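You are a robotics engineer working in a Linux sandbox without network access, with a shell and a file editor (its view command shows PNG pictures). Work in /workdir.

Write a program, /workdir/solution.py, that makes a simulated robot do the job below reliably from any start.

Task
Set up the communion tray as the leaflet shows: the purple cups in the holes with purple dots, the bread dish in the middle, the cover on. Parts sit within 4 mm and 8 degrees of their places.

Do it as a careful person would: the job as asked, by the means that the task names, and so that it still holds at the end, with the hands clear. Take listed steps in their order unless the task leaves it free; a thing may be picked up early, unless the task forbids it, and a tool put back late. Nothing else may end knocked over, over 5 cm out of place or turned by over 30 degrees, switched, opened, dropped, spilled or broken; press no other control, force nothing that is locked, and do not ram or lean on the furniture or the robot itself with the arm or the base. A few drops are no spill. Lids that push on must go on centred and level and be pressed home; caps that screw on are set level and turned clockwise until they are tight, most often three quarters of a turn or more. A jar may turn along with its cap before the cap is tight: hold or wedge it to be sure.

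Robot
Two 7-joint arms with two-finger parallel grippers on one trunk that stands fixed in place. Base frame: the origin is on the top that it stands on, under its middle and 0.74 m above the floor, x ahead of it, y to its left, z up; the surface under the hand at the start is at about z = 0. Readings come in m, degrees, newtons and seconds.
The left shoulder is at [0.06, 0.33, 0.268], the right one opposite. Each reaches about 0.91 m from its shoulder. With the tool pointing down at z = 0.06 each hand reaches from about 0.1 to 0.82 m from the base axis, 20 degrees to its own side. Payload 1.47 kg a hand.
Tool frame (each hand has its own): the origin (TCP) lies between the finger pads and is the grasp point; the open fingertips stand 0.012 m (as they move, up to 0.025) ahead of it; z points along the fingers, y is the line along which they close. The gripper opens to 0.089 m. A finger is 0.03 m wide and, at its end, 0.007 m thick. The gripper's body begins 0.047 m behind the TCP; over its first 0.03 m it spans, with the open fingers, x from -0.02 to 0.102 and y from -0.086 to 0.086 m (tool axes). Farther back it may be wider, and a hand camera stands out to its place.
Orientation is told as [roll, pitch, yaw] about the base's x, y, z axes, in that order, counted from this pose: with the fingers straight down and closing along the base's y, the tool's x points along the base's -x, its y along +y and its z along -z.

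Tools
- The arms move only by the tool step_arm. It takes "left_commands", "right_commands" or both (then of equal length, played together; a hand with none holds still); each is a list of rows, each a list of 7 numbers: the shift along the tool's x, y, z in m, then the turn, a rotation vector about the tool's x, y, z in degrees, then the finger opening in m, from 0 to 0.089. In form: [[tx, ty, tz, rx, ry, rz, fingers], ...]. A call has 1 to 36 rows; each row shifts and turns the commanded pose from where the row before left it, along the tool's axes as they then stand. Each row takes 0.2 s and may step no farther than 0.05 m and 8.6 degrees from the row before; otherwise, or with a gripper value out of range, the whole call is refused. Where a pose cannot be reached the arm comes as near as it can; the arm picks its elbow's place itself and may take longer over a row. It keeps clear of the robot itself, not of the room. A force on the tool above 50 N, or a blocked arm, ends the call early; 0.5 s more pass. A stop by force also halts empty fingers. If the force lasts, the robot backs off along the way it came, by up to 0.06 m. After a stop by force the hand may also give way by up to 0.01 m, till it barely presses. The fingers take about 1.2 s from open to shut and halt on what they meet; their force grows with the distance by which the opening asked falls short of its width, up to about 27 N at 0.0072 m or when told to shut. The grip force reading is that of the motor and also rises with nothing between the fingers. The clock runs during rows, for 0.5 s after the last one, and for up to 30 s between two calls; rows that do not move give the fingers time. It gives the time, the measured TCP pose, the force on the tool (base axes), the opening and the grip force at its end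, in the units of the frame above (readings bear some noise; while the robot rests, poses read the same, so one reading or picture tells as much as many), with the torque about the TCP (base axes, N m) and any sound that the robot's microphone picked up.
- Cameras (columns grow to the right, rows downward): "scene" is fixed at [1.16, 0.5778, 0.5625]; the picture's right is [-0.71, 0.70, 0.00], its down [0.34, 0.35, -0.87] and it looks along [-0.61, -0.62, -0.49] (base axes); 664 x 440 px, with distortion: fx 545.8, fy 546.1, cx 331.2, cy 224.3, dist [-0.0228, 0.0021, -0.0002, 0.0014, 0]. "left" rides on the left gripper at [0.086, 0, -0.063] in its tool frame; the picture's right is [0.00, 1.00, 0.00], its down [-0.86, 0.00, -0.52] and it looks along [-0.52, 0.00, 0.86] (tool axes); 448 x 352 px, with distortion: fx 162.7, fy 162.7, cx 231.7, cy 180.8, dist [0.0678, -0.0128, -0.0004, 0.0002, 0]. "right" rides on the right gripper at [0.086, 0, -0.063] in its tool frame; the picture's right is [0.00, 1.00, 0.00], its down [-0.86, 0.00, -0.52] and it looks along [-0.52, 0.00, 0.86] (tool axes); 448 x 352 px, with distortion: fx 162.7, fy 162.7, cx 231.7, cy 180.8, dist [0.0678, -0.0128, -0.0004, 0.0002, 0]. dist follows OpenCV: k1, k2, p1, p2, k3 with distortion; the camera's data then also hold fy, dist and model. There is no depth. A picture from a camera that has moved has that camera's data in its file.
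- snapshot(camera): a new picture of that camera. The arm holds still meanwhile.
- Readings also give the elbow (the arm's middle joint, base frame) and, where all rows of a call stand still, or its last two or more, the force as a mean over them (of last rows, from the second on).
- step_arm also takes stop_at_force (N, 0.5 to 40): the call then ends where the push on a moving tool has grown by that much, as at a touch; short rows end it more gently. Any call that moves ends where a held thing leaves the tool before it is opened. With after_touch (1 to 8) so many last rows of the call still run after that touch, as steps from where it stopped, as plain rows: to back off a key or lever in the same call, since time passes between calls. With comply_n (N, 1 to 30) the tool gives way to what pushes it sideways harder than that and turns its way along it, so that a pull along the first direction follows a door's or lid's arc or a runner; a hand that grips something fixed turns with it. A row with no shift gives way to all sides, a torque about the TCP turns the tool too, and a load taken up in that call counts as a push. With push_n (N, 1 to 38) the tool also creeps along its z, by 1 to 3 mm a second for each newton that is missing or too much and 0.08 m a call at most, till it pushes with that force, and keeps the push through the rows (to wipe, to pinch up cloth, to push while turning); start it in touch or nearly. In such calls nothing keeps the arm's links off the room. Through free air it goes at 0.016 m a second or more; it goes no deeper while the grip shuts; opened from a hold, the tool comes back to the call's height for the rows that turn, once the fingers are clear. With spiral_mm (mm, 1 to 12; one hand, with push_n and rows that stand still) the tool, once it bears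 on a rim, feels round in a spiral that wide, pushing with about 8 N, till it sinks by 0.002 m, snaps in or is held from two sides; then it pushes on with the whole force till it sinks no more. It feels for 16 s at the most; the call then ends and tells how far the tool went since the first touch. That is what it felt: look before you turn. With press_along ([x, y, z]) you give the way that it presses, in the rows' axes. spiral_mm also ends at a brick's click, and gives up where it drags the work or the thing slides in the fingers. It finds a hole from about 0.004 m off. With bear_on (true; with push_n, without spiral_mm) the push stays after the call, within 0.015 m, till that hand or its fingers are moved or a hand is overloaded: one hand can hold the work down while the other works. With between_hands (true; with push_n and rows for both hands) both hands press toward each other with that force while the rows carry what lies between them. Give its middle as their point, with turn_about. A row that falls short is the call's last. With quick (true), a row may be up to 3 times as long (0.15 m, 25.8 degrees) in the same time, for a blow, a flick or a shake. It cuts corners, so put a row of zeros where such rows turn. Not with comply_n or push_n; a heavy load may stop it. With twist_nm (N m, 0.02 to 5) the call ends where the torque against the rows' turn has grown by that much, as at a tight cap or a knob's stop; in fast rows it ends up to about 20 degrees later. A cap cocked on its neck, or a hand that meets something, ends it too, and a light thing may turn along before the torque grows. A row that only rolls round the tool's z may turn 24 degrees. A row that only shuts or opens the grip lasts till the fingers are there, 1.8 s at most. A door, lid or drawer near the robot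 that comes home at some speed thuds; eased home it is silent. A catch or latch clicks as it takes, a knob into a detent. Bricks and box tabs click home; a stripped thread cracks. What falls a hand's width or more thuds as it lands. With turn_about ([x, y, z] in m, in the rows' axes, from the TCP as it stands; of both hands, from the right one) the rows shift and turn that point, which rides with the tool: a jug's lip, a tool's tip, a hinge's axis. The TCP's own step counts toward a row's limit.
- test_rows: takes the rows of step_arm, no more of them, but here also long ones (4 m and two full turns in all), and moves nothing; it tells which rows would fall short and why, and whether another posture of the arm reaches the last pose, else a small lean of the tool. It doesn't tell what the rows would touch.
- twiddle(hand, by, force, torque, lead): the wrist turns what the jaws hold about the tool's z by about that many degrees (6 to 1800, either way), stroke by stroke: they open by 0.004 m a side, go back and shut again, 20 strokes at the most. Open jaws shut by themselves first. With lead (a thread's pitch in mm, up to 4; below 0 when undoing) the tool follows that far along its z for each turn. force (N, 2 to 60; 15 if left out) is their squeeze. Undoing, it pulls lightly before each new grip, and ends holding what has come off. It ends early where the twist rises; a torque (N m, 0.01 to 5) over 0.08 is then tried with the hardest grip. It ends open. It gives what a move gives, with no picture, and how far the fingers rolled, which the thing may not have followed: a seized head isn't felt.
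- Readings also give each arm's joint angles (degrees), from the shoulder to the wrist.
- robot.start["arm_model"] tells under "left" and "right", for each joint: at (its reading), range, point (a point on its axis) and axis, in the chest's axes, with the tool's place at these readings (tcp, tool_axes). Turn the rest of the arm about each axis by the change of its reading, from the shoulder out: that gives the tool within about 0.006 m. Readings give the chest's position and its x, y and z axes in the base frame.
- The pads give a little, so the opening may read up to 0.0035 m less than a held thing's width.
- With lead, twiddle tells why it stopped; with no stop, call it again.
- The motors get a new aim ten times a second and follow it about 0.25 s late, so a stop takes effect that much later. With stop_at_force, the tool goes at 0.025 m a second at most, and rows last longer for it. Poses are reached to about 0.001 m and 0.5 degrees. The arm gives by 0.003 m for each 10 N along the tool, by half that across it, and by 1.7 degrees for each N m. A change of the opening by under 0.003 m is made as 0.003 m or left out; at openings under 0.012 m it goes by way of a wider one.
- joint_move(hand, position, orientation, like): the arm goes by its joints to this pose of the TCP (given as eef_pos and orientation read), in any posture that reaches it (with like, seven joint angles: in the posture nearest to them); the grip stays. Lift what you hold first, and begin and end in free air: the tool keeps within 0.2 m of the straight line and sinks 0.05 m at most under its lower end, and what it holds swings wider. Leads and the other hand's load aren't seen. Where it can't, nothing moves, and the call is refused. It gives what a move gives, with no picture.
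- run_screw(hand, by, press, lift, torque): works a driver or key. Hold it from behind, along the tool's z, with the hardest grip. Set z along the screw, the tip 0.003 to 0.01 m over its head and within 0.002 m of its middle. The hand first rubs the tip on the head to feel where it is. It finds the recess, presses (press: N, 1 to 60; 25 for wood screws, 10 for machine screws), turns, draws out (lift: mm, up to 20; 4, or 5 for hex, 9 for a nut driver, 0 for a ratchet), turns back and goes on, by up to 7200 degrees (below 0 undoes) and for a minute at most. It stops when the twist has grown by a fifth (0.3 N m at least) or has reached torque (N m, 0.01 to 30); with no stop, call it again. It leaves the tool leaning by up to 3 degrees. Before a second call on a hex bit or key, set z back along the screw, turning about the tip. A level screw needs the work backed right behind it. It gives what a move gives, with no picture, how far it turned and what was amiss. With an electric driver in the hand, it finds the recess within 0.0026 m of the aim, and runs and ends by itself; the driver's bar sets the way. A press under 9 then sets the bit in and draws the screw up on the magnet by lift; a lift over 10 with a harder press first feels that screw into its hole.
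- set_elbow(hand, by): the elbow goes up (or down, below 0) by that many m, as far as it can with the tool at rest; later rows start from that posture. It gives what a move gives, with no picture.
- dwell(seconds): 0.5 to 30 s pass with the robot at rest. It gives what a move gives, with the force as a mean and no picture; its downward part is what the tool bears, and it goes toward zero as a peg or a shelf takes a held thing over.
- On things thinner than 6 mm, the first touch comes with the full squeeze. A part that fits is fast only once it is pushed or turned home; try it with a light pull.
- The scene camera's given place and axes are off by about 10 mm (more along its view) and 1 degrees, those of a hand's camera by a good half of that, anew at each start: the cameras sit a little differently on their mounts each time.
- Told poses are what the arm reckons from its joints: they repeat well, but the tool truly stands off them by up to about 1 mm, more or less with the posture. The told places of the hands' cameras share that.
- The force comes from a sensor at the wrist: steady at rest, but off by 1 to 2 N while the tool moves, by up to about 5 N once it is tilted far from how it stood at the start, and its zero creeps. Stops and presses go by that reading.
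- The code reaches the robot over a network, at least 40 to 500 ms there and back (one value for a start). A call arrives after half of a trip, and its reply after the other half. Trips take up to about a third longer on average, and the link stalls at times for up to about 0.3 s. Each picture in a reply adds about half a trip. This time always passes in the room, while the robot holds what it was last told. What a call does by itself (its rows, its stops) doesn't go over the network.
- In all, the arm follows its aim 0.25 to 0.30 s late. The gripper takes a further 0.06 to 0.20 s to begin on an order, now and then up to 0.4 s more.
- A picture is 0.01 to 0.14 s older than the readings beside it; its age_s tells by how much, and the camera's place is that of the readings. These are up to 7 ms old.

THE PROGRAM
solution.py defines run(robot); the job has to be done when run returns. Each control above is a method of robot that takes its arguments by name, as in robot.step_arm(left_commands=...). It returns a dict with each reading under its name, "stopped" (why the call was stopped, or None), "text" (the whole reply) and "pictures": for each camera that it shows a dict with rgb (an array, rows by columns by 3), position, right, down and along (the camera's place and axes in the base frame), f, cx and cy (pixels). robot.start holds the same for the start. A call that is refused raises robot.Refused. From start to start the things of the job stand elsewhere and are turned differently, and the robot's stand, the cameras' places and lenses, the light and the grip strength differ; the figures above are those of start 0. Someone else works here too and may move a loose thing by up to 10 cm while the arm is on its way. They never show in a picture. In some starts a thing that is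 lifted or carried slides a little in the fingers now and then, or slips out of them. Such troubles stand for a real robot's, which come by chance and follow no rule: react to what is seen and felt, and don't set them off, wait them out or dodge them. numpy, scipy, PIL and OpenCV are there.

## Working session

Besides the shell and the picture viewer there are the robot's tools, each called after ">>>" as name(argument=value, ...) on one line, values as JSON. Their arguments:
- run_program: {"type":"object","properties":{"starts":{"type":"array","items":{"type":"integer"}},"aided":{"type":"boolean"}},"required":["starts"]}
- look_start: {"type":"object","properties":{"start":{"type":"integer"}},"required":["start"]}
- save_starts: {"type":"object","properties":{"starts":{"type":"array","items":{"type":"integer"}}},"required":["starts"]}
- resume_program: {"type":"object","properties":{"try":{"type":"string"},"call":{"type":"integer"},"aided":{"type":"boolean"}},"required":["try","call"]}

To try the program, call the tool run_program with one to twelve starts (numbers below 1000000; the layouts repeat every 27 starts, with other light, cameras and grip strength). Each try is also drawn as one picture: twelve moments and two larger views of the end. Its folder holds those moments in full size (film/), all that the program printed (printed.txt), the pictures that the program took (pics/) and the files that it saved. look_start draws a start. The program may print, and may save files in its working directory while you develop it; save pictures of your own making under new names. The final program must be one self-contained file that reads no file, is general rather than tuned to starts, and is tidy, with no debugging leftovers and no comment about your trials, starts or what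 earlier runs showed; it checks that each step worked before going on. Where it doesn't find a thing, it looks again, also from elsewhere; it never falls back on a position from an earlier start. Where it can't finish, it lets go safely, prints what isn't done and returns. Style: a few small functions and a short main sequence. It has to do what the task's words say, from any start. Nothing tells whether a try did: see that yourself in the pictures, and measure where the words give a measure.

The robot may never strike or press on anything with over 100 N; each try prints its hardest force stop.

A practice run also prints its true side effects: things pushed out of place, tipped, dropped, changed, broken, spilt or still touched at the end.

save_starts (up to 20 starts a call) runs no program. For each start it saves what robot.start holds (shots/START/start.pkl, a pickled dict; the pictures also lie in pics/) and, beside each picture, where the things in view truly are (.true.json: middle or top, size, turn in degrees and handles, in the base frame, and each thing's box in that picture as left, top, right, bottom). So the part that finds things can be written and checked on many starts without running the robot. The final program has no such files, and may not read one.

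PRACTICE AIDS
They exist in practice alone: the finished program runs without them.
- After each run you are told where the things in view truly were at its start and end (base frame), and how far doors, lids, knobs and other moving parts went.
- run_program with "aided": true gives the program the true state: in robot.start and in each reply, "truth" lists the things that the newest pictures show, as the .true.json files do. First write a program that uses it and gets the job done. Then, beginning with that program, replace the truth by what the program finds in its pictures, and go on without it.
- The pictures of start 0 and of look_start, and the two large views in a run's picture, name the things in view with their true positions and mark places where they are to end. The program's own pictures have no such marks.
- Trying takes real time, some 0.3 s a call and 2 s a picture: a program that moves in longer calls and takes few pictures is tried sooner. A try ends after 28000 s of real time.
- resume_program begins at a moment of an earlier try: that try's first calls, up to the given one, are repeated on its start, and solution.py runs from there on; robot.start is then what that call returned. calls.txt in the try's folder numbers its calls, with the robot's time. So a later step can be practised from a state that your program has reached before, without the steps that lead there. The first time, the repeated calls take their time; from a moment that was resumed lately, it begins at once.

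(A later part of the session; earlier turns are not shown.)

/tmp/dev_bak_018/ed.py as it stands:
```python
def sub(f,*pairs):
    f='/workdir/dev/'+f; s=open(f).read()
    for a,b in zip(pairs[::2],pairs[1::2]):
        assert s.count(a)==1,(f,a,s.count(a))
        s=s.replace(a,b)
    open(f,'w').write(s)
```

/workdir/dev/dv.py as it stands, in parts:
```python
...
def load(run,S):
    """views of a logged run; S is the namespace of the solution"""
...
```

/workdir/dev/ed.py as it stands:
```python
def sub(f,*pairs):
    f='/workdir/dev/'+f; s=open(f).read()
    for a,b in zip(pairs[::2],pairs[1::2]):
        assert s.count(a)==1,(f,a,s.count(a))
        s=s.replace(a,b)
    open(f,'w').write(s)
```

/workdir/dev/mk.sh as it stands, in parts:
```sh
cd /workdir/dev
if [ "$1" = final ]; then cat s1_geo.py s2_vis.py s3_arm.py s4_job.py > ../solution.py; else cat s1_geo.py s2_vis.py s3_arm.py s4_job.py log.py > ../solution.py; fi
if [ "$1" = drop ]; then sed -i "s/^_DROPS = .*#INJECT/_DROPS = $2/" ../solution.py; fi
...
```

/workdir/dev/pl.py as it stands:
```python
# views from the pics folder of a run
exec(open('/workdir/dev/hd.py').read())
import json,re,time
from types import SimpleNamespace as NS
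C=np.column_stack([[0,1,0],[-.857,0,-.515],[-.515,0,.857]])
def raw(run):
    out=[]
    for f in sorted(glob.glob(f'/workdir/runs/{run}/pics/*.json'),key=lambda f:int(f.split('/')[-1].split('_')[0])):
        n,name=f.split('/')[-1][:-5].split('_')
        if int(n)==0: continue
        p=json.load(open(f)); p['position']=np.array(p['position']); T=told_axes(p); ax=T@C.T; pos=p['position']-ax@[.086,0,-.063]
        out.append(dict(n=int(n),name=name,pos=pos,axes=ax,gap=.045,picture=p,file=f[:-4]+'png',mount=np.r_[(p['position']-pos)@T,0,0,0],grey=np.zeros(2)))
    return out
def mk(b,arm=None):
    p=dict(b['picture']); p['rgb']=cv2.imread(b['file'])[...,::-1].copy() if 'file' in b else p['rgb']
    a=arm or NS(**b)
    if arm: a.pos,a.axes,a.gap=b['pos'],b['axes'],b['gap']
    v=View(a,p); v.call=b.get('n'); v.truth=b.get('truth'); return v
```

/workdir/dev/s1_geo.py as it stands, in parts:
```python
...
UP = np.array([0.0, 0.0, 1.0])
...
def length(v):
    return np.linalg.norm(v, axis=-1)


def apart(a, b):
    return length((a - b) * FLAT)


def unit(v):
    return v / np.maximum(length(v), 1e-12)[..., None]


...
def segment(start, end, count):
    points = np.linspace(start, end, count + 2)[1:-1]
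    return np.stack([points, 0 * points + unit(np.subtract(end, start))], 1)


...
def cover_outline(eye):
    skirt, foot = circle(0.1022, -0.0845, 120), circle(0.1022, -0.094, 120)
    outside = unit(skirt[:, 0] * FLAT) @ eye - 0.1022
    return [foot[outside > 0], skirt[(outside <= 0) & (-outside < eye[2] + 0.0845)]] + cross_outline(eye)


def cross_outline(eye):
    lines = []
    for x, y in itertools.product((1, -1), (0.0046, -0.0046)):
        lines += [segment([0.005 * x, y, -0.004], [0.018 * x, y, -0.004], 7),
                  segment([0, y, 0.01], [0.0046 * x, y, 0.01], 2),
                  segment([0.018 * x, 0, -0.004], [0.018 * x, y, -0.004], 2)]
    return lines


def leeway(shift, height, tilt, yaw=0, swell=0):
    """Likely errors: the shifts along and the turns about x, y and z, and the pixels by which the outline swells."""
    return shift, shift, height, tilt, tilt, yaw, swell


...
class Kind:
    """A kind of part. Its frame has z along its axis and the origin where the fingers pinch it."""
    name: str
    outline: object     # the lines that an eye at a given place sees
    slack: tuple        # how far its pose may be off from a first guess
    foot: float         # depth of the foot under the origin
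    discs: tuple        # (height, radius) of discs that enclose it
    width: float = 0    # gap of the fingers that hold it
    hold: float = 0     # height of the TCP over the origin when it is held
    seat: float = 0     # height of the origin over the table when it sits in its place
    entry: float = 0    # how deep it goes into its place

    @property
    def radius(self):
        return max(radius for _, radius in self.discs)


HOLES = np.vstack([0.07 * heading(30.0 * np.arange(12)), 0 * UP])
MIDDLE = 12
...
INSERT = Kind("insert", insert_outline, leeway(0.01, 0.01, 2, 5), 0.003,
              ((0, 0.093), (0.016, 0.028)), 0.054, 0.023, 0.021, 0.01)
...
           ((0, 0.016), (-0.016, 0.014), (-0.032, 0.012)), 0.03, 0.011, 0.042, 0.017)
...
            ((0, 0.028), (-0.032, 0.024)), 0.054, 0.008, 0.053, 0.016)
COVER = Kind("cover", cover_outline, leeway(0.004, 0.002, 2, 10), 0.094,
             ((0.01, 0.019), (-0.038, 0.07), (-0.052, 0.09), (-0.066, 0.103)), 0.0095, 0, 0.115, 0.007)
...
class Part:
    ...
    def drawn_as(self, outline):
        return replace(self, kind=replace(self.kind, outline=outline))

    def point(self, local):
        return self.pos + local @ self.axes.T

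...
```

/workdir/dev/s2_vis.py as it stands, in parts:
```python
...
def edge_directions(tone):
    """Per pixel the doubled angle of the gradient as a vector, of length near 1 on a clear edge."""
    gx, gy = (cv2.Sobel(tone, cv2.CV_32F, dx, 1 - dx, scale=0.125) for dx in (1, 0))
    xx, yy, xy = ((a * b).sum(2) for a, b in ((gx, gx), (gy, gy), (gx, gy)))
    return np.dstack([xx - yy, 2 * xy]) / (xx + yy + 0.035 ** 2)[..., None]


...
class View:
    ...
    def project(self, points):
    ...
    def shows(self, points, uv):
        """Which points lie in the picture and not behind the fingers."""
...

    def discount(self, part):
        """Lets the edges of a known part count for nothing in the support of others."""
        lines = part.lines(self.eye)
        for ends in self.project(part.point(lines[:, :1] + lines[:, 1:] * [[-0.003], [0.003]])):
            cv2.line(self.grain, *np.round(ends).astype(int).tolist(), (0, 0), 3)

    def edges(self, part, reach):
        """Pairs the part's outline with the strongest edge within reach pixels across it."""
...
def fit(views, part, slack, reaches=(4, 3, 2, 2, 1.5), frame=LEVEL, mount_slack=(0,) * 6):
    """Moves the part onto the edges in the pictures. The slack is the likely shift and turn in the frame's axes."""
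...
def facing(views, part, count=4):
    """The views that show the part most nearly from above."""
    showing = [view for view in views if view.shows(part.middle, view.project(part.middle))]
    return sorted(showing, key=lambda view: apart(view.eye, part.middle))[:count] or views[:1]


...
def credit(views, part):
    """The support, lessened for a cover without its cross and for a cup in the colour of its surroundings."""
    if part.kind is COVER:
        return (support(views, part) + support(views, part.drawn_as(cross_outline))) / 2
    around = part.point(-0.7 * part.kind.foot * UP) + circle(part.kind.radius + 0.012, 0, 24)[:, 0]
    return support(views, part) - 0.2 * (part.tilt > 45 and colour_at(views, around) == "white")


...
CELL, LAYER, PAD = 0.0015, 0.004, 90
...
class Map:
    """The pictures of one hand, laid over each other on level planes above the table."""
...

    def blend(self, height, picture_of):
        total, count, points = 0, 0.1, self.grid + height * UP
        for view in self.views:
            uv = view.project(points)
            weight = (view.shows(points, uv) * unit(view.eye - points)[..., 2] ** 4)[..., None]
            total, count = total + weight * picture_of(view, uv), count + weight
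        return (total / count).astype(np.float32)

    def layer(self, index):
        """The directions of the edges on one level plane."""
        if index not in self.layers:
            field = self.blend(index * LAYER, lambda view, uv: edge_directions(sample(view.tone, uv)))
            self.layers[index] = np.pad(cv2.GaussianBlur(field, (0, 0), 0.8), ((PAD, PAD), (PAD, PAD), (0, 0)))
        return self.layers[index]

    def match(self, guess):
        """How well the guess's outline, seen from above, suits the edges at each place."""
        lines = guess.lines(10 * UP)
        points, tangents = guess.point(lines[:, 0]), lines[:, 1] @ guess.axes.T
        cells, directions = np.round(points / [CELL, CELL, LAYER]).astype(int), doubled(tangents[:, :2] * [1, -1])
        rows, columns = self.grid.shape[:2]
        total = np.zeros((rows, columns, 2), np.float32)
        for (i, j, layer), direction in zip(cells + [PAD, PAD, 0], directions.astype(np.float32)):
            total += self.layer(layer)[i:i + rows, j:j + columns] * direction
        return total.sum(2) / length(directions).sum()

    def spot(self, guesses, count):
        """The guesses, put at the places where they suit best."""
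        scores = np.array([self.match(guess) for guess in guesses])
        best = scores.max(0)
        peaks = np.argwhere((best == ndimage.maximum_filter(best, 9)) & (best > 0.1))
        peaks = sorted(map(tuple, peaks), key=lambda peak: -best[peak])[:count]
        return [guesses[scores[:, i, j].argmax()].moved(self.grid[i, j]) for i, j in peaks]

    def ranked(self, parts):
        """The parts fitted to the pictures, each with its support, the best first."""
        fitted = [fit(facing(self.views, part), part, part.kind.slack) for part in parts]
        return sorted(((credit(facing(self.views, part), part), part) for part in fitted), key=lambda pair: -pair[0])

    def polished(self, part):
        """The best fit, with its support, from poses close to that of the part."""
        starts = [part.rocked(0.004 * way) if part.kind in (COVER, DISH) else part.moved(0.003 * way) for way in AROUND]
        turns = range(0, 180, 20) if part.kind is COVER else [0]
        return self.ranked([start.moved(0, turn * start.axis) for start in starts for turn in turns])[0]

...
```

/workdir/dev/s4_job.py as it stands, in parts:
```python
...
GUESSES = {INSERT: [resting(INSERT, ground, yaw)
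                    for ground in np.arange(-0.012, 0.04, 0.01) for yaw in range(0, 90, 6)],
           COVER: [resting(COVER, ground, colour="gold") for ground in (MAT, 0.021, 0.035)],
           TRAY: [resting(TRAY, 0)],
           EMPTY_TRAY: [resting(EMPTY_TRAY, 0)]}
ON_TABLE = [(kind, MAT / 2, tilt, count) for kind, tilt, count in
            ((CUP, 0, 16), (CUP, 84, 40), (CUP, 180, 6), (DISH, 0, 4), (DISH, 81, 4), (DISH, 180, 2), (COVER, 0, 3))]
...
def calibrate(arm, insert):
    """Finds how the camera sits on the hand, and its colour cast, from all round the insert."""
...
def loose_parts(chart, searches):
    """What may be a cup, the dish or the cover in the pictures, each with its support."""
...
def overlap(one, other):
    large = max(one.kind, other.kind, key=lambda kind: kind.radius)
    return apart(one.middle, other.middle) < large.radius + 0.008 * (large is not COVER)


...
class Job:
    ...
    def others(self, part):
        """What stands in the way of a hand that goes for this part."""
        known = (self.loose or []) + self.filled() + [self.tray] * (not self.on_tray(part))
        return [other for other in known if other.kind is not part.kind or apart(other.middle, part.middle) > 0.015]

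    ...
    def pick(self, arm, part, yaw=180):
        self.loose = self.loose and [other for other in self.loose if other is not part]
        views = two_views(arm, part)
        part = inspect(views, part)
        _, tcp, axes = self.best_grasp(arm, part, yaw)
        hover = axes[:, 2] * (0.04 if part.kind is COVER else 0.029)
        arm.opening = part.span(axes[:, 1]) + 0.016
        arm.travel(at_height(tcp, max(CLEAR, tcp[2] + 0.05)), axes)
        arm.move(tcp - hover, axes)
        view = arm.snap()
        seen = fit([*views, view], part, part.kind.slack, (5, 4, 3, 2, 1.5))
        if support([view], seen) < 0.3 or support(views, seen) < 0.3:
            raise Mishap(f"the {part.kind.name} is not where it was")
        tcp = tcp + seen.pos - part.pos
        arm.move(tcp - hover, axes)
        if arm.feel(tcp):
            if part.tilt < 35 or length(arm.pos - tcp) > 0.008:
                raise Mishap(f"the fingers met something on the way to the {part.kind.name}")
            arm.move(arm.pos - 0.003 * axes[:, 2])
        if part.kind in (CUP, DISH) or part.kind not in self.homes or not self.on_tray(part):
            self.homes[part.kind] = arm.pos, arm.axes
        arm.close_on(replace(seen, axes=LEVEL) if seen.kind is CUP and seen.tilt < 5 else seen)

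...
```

```bash
cd /workdir/dev; python3 - <<'E'
from ed import sub
sub('s2_vis.py','''    def discount(self, part):
        """Lets the edges of a known part count for nothing in the support of others."""
        lines = part.lines(self.eye)
        for ends in self.project(part.point(lines[:, :1] + lines[:, 1:] * [[-0.003], [0.003]])):
            cv2.line(self.grain, *np.round(ends).astype(int).tolist(), (0, 0), 3)

''','','fit(facing(self.views, part), part, part.kind.slack)','fit(facing(self.views, part), part, part.slack)')
sub('s1_geo.py','''    @property
    def middle(self):''','''    @property
    def slack(self):
        return leeway(0.004, 0.004, 15, 15, 1) if self.kind in (CUP, DISH) and self.tilt > 10 else self.kind.slack

    @property
    def middle(self):''')
sub('s4_job.py','part, part.kind.slack, (5, 4','part, part.slack, (5, 4')
E
cat > u34.py <<'E'
# table survey dataset from run 019 pictures
exec(open('/workdir/dev/pl.py').read())
CASES=[]
for s in (0,13,15,4,7,9,14,3,2,5):
    run=f'019_start{s}'; R=raw(run); txt=open(f'/workdir/runs/{run}/log.txt').read(); G={}
    for h in ('right','left'):
        L=[b for b in R if b['name']==h]
        cal=[b for b in L if abs(b['pos'][2]-.145)<.005][:9]
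        arm=NS(**cal[0]); it=iter(cal); arm.side=1; arm.look=lambda *a,**k:mk(next(it),arm); arm.told_mount=arm.mount
        ch=Map([mk([b for b in L if b['n']<cal[0]['n']][-1])]); calibrate(arm,ch.polished(ch.ranked(ch.spot(GUESSES[INSERT],3))[0][1])[1])
        for x in L: x['mount'],x['grey']=arm.mount,arm.grey
        S=[b for b in L if abs(b['pos'][2]-.18)<.007]; G[h]=[S[i:i+9] for i in range(0,len(S)-8,9)]
    blocks=re.findall(r'(  holes \d+ \[[^\n]*< tray[^\n]*\n.*?)(?=\n[^\n]*(?:pick|shift|MISHAP|find)|\Z)',txt,re.S)
    print(s,len(G['right']),len(G['left']),len(blocks))
    for r,l,b in zip(G['right'],G['left'],blocks):
        T=[(np.array(m[0].split(),float)-np.array(m[1].split(),float)/1000,int(m[2])) for m in re.findall(r'           <\w+ (?:cup|bread dish) \[([^\]]+)\] t\d+ b\S+ d\[([^\]]+)\] t(\d+)',b)]
        T+=[(np.array(eval(m[0])),int(m[1])) for m in re.findall(r'MISSED communion cup (\[[^\]]+\]) (\d+)',b)]
        tray=np.array(re.search(r'< tray \[([^\]]+)\]',b).group(1).split(),float)
        CASES.append(dict(run=run,right=r,left=l,tray=tray,truth=[t for t in T if apart(t[0],tray)>.1]))
pickle.dump(CASES,open('table19.pkl','wb')); print(len(CASES))
E
python3 u34.py
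cat > u35.py <<'E'
exec(open('/workdir/dev/pl.py').read())
from multiprocessing import Pool
CS=pickle.load(open('table19.pkl','rb')); cv2.setNumThreads(1)
def job(i):
    c=CS[i]; t0=time.process_time(); F=[]
    for h in('right','left'): F+=[(s,p) for s,p in loose_parts(Map([mk(b) for b in c[h]]),ON_TABLE) if apart(p.middle,c['tray'])>.1]
    F.sort(key=lambda x:-x[0]); out=[]
    for t,tilt in c['truth']:
        near=[(s,p) for s,p in F if apart(p.middle,t)<.02]
        if not near: out.append(f'MISS{t.round(3)}t{tilt}'); continue
        s,p=near[0]
        if s<.55 or abs(p.tilt-tilt)>12 or length(p.middle-t)>.006: out.append(f'weak{t.round(3)}t{tilt}:{s:.2f},t{p.tilt:.0f},{length(p.middle-t)*1000:.0f}mm')
    cov=[p for s,p in F if p.kind is COVER][:1]
    bad=[f'{s:.2f}{p.colour[0]}{p.middle.round(2)}t{p.tilt:.0f}' for s,p in F if p.kind is not COVER and all(apart(p.middle,t)>.024 for t,_ in c['truth']) and not any(overlap(p,q) for q in cov)][:1]
    return f"{i} {c['run'][9:]} {time.process_time()-t0:.0f}s {out} false {bad}"
if __name__=='__main__':
    with Pool(2) as P:
        for r in P.imap(job,eval(sys.argv[1])): print(r,flush=True)
E
OMP_NUM_THREADS=1 OPENBLAS_NUM_THREADS=1 timeout 570 python3 u35.py "range(2,len(CS),2)"
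```

```text
Still running in the background as job /tmp/bash_jobs.1000/67eae15ad02f (pid 5481).
```

```bash
cat /tmp/bash_jobs.1000/67eae15ad02f/stdout /tmp/bash_jobs.1000/67eae15ad02f/stderr | cut -c1-220
```

```text
0 7 7 7
13 6 6 6
15 6 6 6
4 7 7 7
7 6 6 5
9 8 8 7
14 6 5 5
3 7 7 6
2 7 6 6
5 6 6 6
61
```

```bash
kill -- -$(cat /tmp/bash_jobs.1000/67eae15ad02f/pid) 2>/dev/null; cd /workdir/dev; python3 - <<'E'
from ed import sub
sub('u35.py','''    with Pool(2) as P:
        for r in P.imap(job,eval(sys.argv[1])): print(r,flush=True)''','''    for i in eval(sys.argv[1]): print(job(i),flush=True)''')
E
export OMP_NUM_THREADS=1 OPENBLAS_NUM_THREADS=1; timeout 100 python3 u35.py "[2]"
```

```text
2 0 51s [] false []
```

```bash
cd /workdir/dev; export OMP_NUM_THREADS=1 OPENBLAS_NUM_THREADS=1; timeout 200 python3 -m cProfile -s cumtime u35.py "[2]" | head -32 | cut -c1-130
```

```text
2 0 56s [] false []
         11984920 function calls (11957769 primitive calls) in 80.217 seconds

   Ordered by: cumulative time

   ncalls  tottime  percall  cumtime  percall filename:lineno(function)
    405/1    0.052    0.000   80.261   80.261 {built-in method builtins.exec}
        1    0.002    0.002   80.261   80.261 u35.py:1(<module>)
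        1    0.011    0.011   79.514   79.514 u35.py:4(job)
       34    0.003    0.000   78.962    2.322 <string>:754(loose_parts)
       14    0.014    0.001   47.069    3.362 <string>:444(spot)
      106   27.490    0.259   46.839    0.442 <string>:433(match)
       39    0.013    0.000   31.509    0.808 <string>:452(ranked)
      661    0.721    0.001   26.358    0.040 <string>:332(fit)
       25    0.003    0.000   25.899    1.036 <string>:457(polished)
     8008    0.067    0.000   18.695    0.002 <string>:426(layer)
       34    2.409    0.071   18.545    0.545 <string>:418(blend)
    10125    1.737    0.000   18.082    0.002 <string>:307(edges)
    13479    0.133    0.000   10.901    0.001 <string>:191(lines)
   403329    9.450    0.000    9.450    0.000 {method 'reduce' of 'numpy.ufunc' objects}
   116039    7.570    0.000    8.710    0.000 <string>:278(project)
      306    0.005    0.000    7.517    0.025 <string>:429(<lambda>)
     6926    0.306    0.000    6.841    0.001 <string>:115(cover_outline)
   107364    1.080    0.000    6.759    0.000 <string>:69(segment)
    24305    0.654    0.000    6.668    0.000 <string>:346(misses)
      324    0.413    0.001    6.502    0.020 <string>:250(edge_directions)
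    92275    0.072    0.000    6.356    0.000 {method 'sum' of 'numpy.ndarray' objects}
    92275    0.081    0.000    6.284    0.000 _methods.py:49(_sum)
     8072    0.146    0.000    6.122    0.001 <string>:121(cross_outline)
     1296    0.268    0.000    5.537    0.004 <string>:253(<genexpr>)
    13373    0.480    0.000    5.150    0.000 <string>:299(trace)
   202697    0.299    0.000    5.033    0.000 <string>:22(length)
```

```bash
cd /workdir/dev; python3 - <<'E'
from ed import sub
sub('s1_geo.py','    return np.linalg.norm(v, axis=-1)','    return np.sqrt(np.einsum("...i,...i", v, v))',
'''def cross_outline(eye):
    lines = []
    for x, y in itertools.product((1, -1), (0.0046, -0.0046)):
        lines += [segment([0.005 * x, y, -0.004], [0.018 * x, y, -0.004], 7),
                  segment([0, y, 0.01], [0.0046 * x, y, 0.01], 2),
                  segment([0.018 * x, 0, -0.004], [0.018 * x, y, -0.004], 2)]
    return lines
''','''CROSS = np.vstack([line for x, y in itertools.product((1, -1), (0.0046, -0.0046))
                   for line in (segment([0.005 * x, y, -0.004], [0.018 * x, y, -0.004], 7),
                                segment([0, y, 0.01], [0.0046 * x, y, 0.01], 2),
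                                segment([0.018 * x, 0, -0.004], [0.018 * x, y, -0.004], 2))])
''',"(-outside < eye[2] + 0.0845)]] + cross_outline(eye)","(-outside < eye[2] + 0.0845)], CROSS]")
sub('s2_vis.py','part.drawn_as(cross_outline)','part.drawn_as(lambda eye: [CROSS])',
'((a * b).sum(2) for a, b in','(np.einsum("...i,...i", a, b) for a, b in',
'''        total, count, points = 0, 0.1, self.grid + height * UP
        for view in self.views:
            uv = view.project(points)
            weight = (view.shows(points, uv) * unit(view.eye - points)[..., 2] ** 4)[..., None]
            total, count = total + weight * picture_of(view, uv), count + weight
        return (total / count).astype(np.float32)
''','''        """The mean over the views of a field with two channels, on a level plane."""
        total, count = np.zeros((2, *self.grid.shape[:2], 2), np.float32)
        for view in self.views:
            near = np.ix_(np.abs(self.grid[:, 0, 0] - view.eye[0]) < 0.22, np.abs(self.grid[0, :, 1] - view.eye[1]) < 0.22)
            points = self.grid[near] + height * UP
            uv = view.project(points)
            weight = (view.shows(points, uv) * unit(view.eye - points)[..., 2] ** 4)[..., None]
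            total[near] += weight * field_of(view, uv)
            count[near] += weight
        return total / (count + 0.1)
''','def blend(self, height, picture_of)','def blend(self, height, field_of)',
'''            self.layers[index] = np.pad(cv2.GaussianBlur(field, (0, 0), 0.8), ((PAD, PAD), (PAD, PAD), (0, 0)))
''','''            self.layers[index] = [np.pad(plane, PAD) for plane in cv2.split(cv2.GaussianBlur(field, (0, 0), 0.8))]
''',
'''        total = np.zeros((rows, columns, 2), np.float32)
        for (i, j, layer), direction in zip(cells + [PAD, PAD, 0], directions.astype(np.float32)):
            total += self.layer(layer)[i:i + rows, j:j + columns] * direction
        return total.sum(2) / length(directions).sum()
''','''        total = np.zeros((rows, columns), np.float32)
        for (i, j, layer), direction in zip(cells + [PAD, PAD, 0], directions / length(directions).sum()):
            for plane, share in zip(self.layer(layer), direction):
                cv2.scaleAdd(plane[i:i + rows, j:j + columns], share, total, total)
        return total
''')
E
export OMP_NUM_THREADS=1 OPENBLAS_NUM_THREADS=1; timeout 200 python3 -m cProfile -s cumtime u35.py "[2]" | head -24 | cut -c1-130
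```

```text
2 0 23s [] false []
         7448412 function calls (7422045 primitive calls) in 31.044 seconds

   Ordered by: cumulative time

   ncalls  tottime  percall  cumtime  percall filename:lineno(function)
    405/1    0.031    0.000   31.059   31.059 {built-in method builtins.exec}
        1    0.002    0.002   31.059   31.059 u35.py:1(<module>)
        1    0.001    0.001   30.244   30.244 u35.py:4(job)
       34    0.002    0.000   29.876    0.879 <string>:756(loose_parts)
       38    0.016    0.000   20.576    0.541 <string>:454(ranked)
      598    0.582    0.001   18.014    0.030 <string>:329(fit)
       24    0.002    0.000   15.270    0.636 <string>:459(polished)
     9530    1.555    0.000   10.996    0.001 <string>:304(edges)
       14    0.008    0.001    8.998    0.643 <string>:446(spot)
      106    0.073    0.001    8.848    0.083 <string>:434(match)
     8008    0.006    0.000    7.370    0.001 <string>:427(layer)
       34    3.403    0.100    7.309    0.215 <string>:415(blend)
   109080    5.184    0.000    6.102    0.000 <string>:275(project)
    22090    0.629    0.000    5.713    0.000 <string>:343(misses)
    12535    0.408    0.000    4.117    0.000 <string>:296(trace)
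    12641    0.106    0.000    3.867    0.000 <string>:188(lines)
    25189    2.241    0.000    2.246    0.000 <string>:286(shows)
     5435    0.356    0.000    2.184    0.000 <string>:81(cone_outline)
```

```bash
cd /workdir; ls; ls dev; wc -l dev/s*.py; cat dev/mk.sh; cat dev/log.py; cat dev/s1_geo.py
```

```text
dev
pics
runs
shots
solution.py
start0
v
arm.py
base.py
cases19.pkl
core.py
d1.npy
det.pkl
dv.py
ed.py
exp.py
exp2.py
fk.py
g0.py
geo.py
hd.py
joints.pkl
lay.py
log.py
mk.sh
mounts.pkl
old_s4.py
picks.pkl
pl.py
s1_geo.py
s2_vis.py
s3_arm.py
s4_job.py
sheet.py
st.py
t1.py
t10.py
t2.py
t3.py
t4.py
t5.py
t6.py
t7.py
t8.py
t9.py
table19.pkl
u1.py
u10.py
u11.py
u12.py
u13.py
u14.py
u15.py
u16.py
u17.py
u18.py
u19.py
u2.py
u20.py
u21.py
u22.py
u23.py
u24.py
u25.py
u26.py
u27.py
u28.py
u29.py
u3.py
u30.py
u31.py
u32.py
u33.py
u34.py
u35.py
u4.py
u5.py
u6.py
u7.py
u8.py
u9.py
vis.py
vis2.py
  230 dev/s1_geo.py
  243 dev/s2_vis.py
  218 dev/s3_arm.py
  427 dev/s4_job.py
   11 dev/sheet.py
    8 dev/st.py
 1137 total
cd /workdir/dev
if [ "$1" = final ]; then cat s1_geo.py s2_vis.py s3_arm.py s4_job.py > ../solution.py; else cat s1_geo.py s2_vis.py s3_arm.py s4_job.py log.py > ../solution.py; fi
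if [ "$1" = drop ]; then sed -i "s/^_DROPS = .*#INJECT/_DROPS = $2/" ../solution.py; fi
python3 -m py_compile ../solution.py && wc -l ../solution.py; rm -rf ../__pycache__


import pickle as _pk, sys as _sys, traceback as _tb, time as _time
_F = open('log.txt', 'w'); _LOG = []; _S = {'truth': [], 'clock': 0}
def _w(*a): print(f"{_S['clock']:6.1f} #{len(_LOG)}", *a, file=_F, flush=True)
def _near(p):
    T = [o for o in _S['truth'] if p.kind.name.split()[-1] in o['name'].split()[-1]]
    if not T: return ''
    o = min(T, key=lambda o: length(o['centre'] - p.middle))
    c = p.point(UP * {'cup':-.019,'bread dish':-.016,'tray':-.014,'insert':.0065,'cover':-.042}[p.kind.name])
    return f" d{((c - o['centre']) * 1000).round(1)} t{o['tilt']} y{o['yaw']}" if length(c - o['centre']) < .03 else ' FALSE'
def _d(x):
    if isinstance(x, Part): return f"<{x.colour or ''} {x.kind.name} {x.middle.round(4)} t{x.tilt:.0f} b{bearing(x.axis if x.tilt > 20 else x.axes[:, 0]):.0f}{_near(x)}>"
    if isinstance(x, Arm): return x.name
    if isinstance(x, np.ndarray): return str(x.round(4)) if x.size < 7 else 'M'
    if isinstance(x, (list, tuple)): return '[' + ' '.join(map(_d, x[:16])) + ']'
    if isinstance(x, float): return f'{x:.3f}'
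    if isinstance(x, View): return f'v{x.call}'
    return str(x) if isinstance(x, (int, str, bool, type(None))) else ''
class _Log:
    def __init__(s, robot):
        s.r = robot; s.start = robot.start; s.Refused = robot.Refused; _LOG.append(('start', {}, robot.start)); s.known = list(robot.start.get('truth') or [])
    def __getattr__(s, name):
        def call(**k):
            out = getattr(s.r, name)(**k); _LOG.append((name, k, out)); _S['clock'] = out.get('clock', _S['clock'])
            if name == 'snapshot' and out.get('truth') is not None: _S['truth'] = out['truth']
            if name == 'joint_move': _w('  joint_move', out[k['hand'] + '_joint angles'])
            if out.get('stopped') and 'as much as was asked' not in out['stopped']: _w('  STOP', out['stopped'][:150])
            if 'sound' in out.get('text', ''): _w('  SOUND', [l for l in out['text'].split('\n') if 'sound' in l])
            return out
        return call
def _wrap(owner, name, before=False, only=None):
    f = owner[name] if isinstance(owner, dict) else getattr(owner, name)
    def g(*a, **k):
        who = _sys._getframe(1).f_code.co_name
        if only and who not in only: return f(*a, **k)
        if before: _w(name, _d(a))
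        r = f(*a, **k)
        if who == 'check_grip': _w('   prior', _near(a[1]))
        if not before: _w(' ', who + '.' + name, _d([x for x in a if isinstance(x, (Arm, list, np.ndarray)) and name != 'ranked'][:2]), '->', _d(r[:1] if name == 'ranked' else r))
        return r
    if isinstance(owner, dict): owner[name] = g
    else: setattr(owner, name, g)
_G = globals()
for _n in ('pick', 'place', 'shift', 'recover', 'put_back'): _wrap(Job, _n, True)
for _n in ('best_grasp',): _wrap(Job, _n, only=('pick',))
for _n in ('free_spot',): _wrap(Job, _n)
_wrap(Map, 'polished', only=('find', 'inspect'))
_wrap(Job, 'sits')
_wrap(_G, 'calibrate')
_wrap(_G, 'fit', only=('check_grip', 'pick'))
_wrap(_G, 'best_fit', only=('check_grip', 'follow'))
_snap, _feel, _grip, _move, _survey, _holes, _init = Arm.snap, Arm.feel, Arm.grip, Arm.move, Job.survey, Job.check_holes, Mishap.__init__
def _snap2(s):
    _LOG.append(('mount', s.name, (s.mount, s.grey))); v = _snap(s); v.call = len(_LOG) - 1; return v
def _feel2(s, pos, force=3):
    r = _feel(s, pos, force); _w('  feel', r, ((s.pos - pos) * 1000).round(1), 'z', s.pos[2]); return r
def _grip2(s, o):
    try: _grip(s, o)
    finally: _w('  grip', round(o, 4), s.gap, s.readings[s.name + '_finger_force'], s.readings[s.name + '_ft_force'])
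def _move2(s, pos, axes=None, **k):
    try: _move(s, pos, axes, **k)
    finally:
        j = s.readings[s.name + '_joint angles']
        if length(s.pos - pos) > .004 or abs(j[2]) > 80 or abs(j[4]) > 100 or abs(j[6]) > 168 or (s.side < 0 and j[1] > 47): _w('  MOVE', s.name, pos.round(3), ((s.pos - pos) * 1000).round(1), j)
def _survey2(s):
    _S['s0'] = len(_LOG); _survey(s); r = s.loose
    if True:
        keep = _S['truth']; _S['truth'] = [o for c in _LOG[-140:] if c[0] == 'snapshot' for o in c[2].get('truth') or []]
        _w('survey\n' + '\n'.join('           ' + _d(p) for p in r))
        T = {}
        for o in [o for c in _LOG[_S['s0']:] if c[0] == 'snapshot' for o in c[2].get('truth') or []]:
            if any(k in o['name'] for k in ('n cup', 'dish', 'cover')): T[o['name'], tuple(np.round(o['centre'], 2))] = o
        for o in T.values():
            if not any(length(p.middle - o['centre']) < .012 for p in r + s.filled()): _w('MISSED', o['name'], o['centre'], o['tilt'], 'from tray', apart(np.array(o['centre']), s.tray.pos).round(3))
        _S['truth'] = keep
    return r
def _holes2(s, views, holes):
    _holes(s, views, holes); _w('  holes', len(s.filled()), _S.pop('sup', None), *([_d(s.insert), _d(s.tray)] if len(holes) > 1 else []))
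_sup = support
def support(views, part):
    r = _sup(views, part)
    if _sys._getframe(1).f_code.co_name == 'check_holes': _S.setdefault('sup', []).append(f'{r:.2f}{(colour_of(views, part) or "-")[0]}')
    elif _sys._getframe(1).f_code.co_name in ('pick', 'follow'): _w('    support', round(r, 2))
    return r
def _init2(s, *a):
    _init(s, *a); _w('MISHAP', *a)
Arm.snap, Arm.feel, Arm.grip, Arm.move, Job.survey, Job.check_holes, Mishap.__init__ = _snap2, _feel2, _grip2, _move2, _survey2, _holes2, _init2
_strays = Job.strays
def _strays2(s, arm):
    t = _time.process_time(); r = _strays(s, arm); _w('  strays', round(_time.process_time() - t, 1), _d(sorted(r, key=lambda p: -p[0])[:3])); return r
Job.strays = _strays2
_DROPS = {}  #INJECT
_carry = Job.carry
def _carry2(s, arm, tcp, axes):
    kind = arm.held.kind; rng = _S.setdefault('rng', np.random.default_rng(int(abs(s.tray.pos).sum() * 1e6)))
    chance, left = _DROPS.get(kind.name, (0, 0))
    if _sys._getframe(1).f_code.co_name != 'place' or left <= 0 or rng.random() > chance: return _carry(s, arm, tcp, axes)
    _DROPS[kind.name] = chance, left - 1
    def travel(pos, axes):
        arm.rise(pos[2]); rows = arm.rows(pos, axes, 0.04); stride = length(pos - arm.pos) / len(rows)
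        d = rng.uniform(0, .2 if kind in (INSERT, COVER) else .17); k = int(np.clip(len(rows) - d / stride, 0, len(rows) - 1))
        for r in rows[k:]: r[6] = arm.gap + .015
        arm.held = None; arm.step(rows[:k + 3]); arm.grip(arm.opening); _w('INJECTED', kind.name, round(d, 3))
        raise Mishap('dropped')
    arm.travel = travel
    try: _carry(s, arm, tcp, axes)
    finally: del arm.travel
Job.carry = _carry2
_run = run
def run(robot):
    L = _Log(robot)
    try:
        _run(L)
    except Exception:
        _w(_tb.format_exc()); raise
    finally:
        _w('cpu', _time.process_time())
        _pk.dump(_LOG, open('log.pkl', 'wb'))
"""Sets up the communion tray: insert, purple cups, white cups, bread dish, cover.

Things are found by matching their outlines to the edges in the pictures of the hands' cameras.
Lengths are in metres and angles in degrees.
"""
import itertools
from dataclasses import dataclass, replace

import cv2
import numpy as np
from scipy import ndimage
from scipy.spatial.transform import Rotation

UP = np.array([0.0, 0.0, 1.0])
FLAT = np.array([1.0, 1.0, 0.0])
LEVEL = np.eye(3)
DOWN_TOOL = np.diag([-1.0, 1.0, -1.0])


# ---------------------------------------------------------------- geometry

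def length(v):
    return np.sqrt(np.einsum("...i,...i", v, v))


def apart(a, b):
    return length((a - b) * FLAT)


def unit(v):
    return v / np.maximum(length(v), 1e-12)[..., None]


def heading(degrees):
    a = np.radians(degrees)
    return np.stack([np.cos(a), np.sin(a), 0 * a], -1)


def bearing(v):
    return np.degrees(np.arctan2(v[1], v[0]))


def spin(turn):
    return Rotation.from_rotvec(turn, degrees=True).as_matrix()


def swing(axis):
    """Rotation vector of the shortest turn that takes the vertical to this axis."""
    across = np.cross(UP, axis)
    return unit(across + [1e-9, 0, 0]) * np.degrees(np.arctan2(length(across), axis[2]))


def tool_axes(yaw, lean=(0, 0, 0)):
    return spin(lean) @ spin(UP * yaw) @ DOWN_TOOL


def at_height(point, z):
    return np.array([point[0], point[1], z])


# ---------------------------------------------------------------- the parts

def circle(radius, height, count, centre=(0, 0)):
    """Points and tangents of a level circle, as an array of count by 2 by 3."""
    angles = np.arange(count) * 360 / count
    return np.stack([at_height(centre, height) + radius * heading(angles), heading(angles + 90)], 1)


def segment(start, end, count):
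    points = np.linspace(start, end, count + 2)[1:-1]
    return np.stack([points, 0 * points + unit(np.subtract(end, start))], 1)


def seen_through(mouth, eye, ring):
    """The part of a ring inside a vessel that shows through its mouth."""
    points = ring[:, 0]
    crossing = points - (eye - points) * points[:, 2:] / (eye[2] - points[:, 2:])
    return ring[(length(crossing) < mouth) & (eye[2] > 0)]


def cone_outline(foot, rim, height, eye):
    limit = rim + (rim - foot) / height * eye[2]
    rings = (circle(rim, 0, 40), eye[2] > 0), (circle(foot, -height, 24), eye[2] < -height)
    lines = [ring[(unit(ring[:, 0] * FLAT) @ eye > limit) | end_on] for ring, end_on in rings]
    if length(eye * FLAT) > abs(limit):
        for side in (1, -1):
            out = heading(bearing(eye) + side * np.degrees(np.arccos(limit / length(eye * FLAT))))
            lines.append(segment(*[rim * out, foot * out - height * UP][::-side], 12))
    return lines


def cup_outline(eye):
    return cone_outline(0.0105, 0.0155, 0.038, eye)


def dish_outline(eye):
    return cone_outline(0.0217, 0.0267, 0.032, eye) + [seen_through(0.026, eye, circle(0.0215, -0.03, 32))]


def tray_outline(eye):
    return [circle(0.097, 0, 100), circle(0.0938, 0, 50)]


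def empty_tray_outline(eye):
    return tray_outline(eye) + [seen_through(0.093, eye, circle(0.088, depth, 50)) for depth in (-0.01, -0.025)]


def insert_outline(eye, filled=()):
    holes = [circle(0.015, 0.021, 24, HOLES[hole]) if hole in filled else
             circle(0.018, 0, 28, HOLES[hole]) if hole in PURPLE_HOLES else
             circle(0.0138, 0, 20, HOLES[hole]) for hole in range(12)]
    return [circle(0.0925, 0, 72)] + holes + [circle(0.0069, 0, 12, 0.6 * HOLES[hole]) for hole in PURPLE_HOLES]


def cover_outline(eye):
    skirt, foot = circle(0.1022, -0.0845, 120), circle(0.1022, -0.094, 120)
    outside = unit(skirt[:, 0] * FLAT) @ eye - 0.1022
    return [foot[outside > 0], skirt[(outside <= 0) & (-outside < eye[2] + 0.0845)], CROSS]


CROSS = np.vstack([line for x, y in itertools.product((1, -1), (0.0046, -0.0046))
                   for line in (segment([0.005 * x, y, -0.004], [0.018 * x, y, -0.004], 7),
                                segment([0, y, 0.01], [0.0046 * x, y, 0.01], 2),
                                segment([0.018 * x, 0, -0.004], [0.018 * x, y, -0.004], 2))])


def leeway(shift, height, tilt, yaw=0, swell=0):
    """Likely errors: the shifts along and the turns about x, y and z, and the pixels by which the outline swells."""
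    return shift, shift, height, tilt, tilt, yaw, swell


@dataclass(frozen=True)
class Kind:
    """A kind of part. Its frame has z along its axis and the origin where the fingers pinch it."""
    name: str
    outline: object     # the lines that an eye at a given place sees
    slack: tuple        # how far its pose may be off from a first guess
    foot: float         # depth of the foot under the origin
    discs: tuple        # (height, radius) of discs that enclose it
    width: float = 0    # gap of the fingers that hold it
    hold: float = 0     # height of the TCP over the origin when it is held
    seat: float = 0     # height of the origin over the table when it sits in its place
    entry: float = 0    # how deep it goes into its place

    @property
    def radius(self):
        return max(radius for _, radius in self.discs)


HOLES = np.vstack([0.07 * heading(30.0 * np.arange(12)), 0 * UP])
MIDDLE = 12
PURPLE_HOLES = [0, 3, 6, 9]
WHITE_HOLES = [hole for hole in range(12) if hole not in PURPLE_HOLES]
MAT = 0.006

TRAY = Kind("tray", tray_outline, leeway(0.004, 0.0003, 0), 0.028, ((0, 0.098),))
EMPTY_TRAY = replace(TRAY, outline=empty_tray_outline)
INSERT = Kind("insert", insert_outline, leeway(0.01, 0.01, 2, 5), 0.003,
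              ((0, 0.093), (0.016, 0.028)), 0.054, 0.023, 0.021, 0.01)
CUP = Kind("cup", cup_outline, leeway(0.004, 0.003, 1.5, 10, 1), 0.038,
           ((0, 0.016), (-0.016, 0.014), (-0.032, 0.012)), 0.03, 0.011, 0.042, 0.017)
DISH = Kind("bread dish", dish_outline, leeway(0.004, 0.004, 25, 0, 1), 0.032,
            ((0, 0.028), (-0.032, 0.024)), 0.054, 0.008, 0.053, 0.016)
COVER = Kind("cover", cover_outline, leeway(0.004, 0.002, 2, 10), 0.094,
             ((0.01, 0.019), (-0.038, 0.07), (-0.052, 0.09), (-0.066, 0.103)), 0.0095, 0, 0.115, 0.007)


@dataclass(eq=False)
class Part:
    kind: Kind
    pos: np.ndarray
    axes: np.ndarray
    colour: str = None

    def moved(self, shift, turn=(0, 0, 0)):
        return replace(self, pos=self.pos + shift, axes=spin(turn) @ self.axes)

    def rocked(self, shift):
        """The part tipped about its foot, so that its origin shifts that far."""
        return self.moved(shift, swing(shift + self.kind.foot * UP))

    def drawn_as(self, outline):
        return replace(self, kind=replace(self.kind, outline=outline))

    def point(self, local):
        return self.pos + local @ self.axes.T

    def lines(self, eye):
        return np.vstack(self.kind.outline((eye - self.pos) @ self.axes))

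    @property
    def axis(self):
        return self.axes[:, 2]

    @property
    def tilt(self):
        return length(swing(self.axis))

    @property
    def slack(self):
        return leeway(0.004, 0.004, 15, 15, 1) if self.kind in (CUP, DISH) and self.tilt > 10 else self.kind.slack

    @property
    def middle(self):
        return self.pos - self.axis * self.kind.foot / 2

    @property
    def discs(self):
        """Rows of x, y, top and radius of upright cylinders that enclose the part."""
        lift = length(self.axis * FLAT)
        return [[*(self.point(height * UP) + lift * radius * UP), radius] for height, radius in self.kind.discs]

    @property
    def lowest(self):
        ends = (0, self.kind.radius), (-self.kind.foot, self.kind.discs[-1][1])
        return min(self.point(height * UP)[2] - length(self.axis * FLAT) * radius for height, radius in ends)

    def span(self, direction):
        """The gap of fingers that close on the part in this direction."""
        return self.kind.foot if abs(self.axis @ direction) > 0.7 else self.kind.width


def resting(kind, ground, yaw=0, colour=None):
    return Part(kind, UP * (ground + kind.foot), spin(UP * yaw), colour)


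def toppled(kind, ground, tilt):
    """A cup or the dish with this tilt on this ground, turned in every way that makes a difference."""
    parts = [Part(kind, 0 * UP, spin(tilt * heading(yaw))) for yaw in range(0, 360, 15 if tilt % 180 else 360)]
    return [part.moved((ground - part.lowest) * UP) for part in parts]
```

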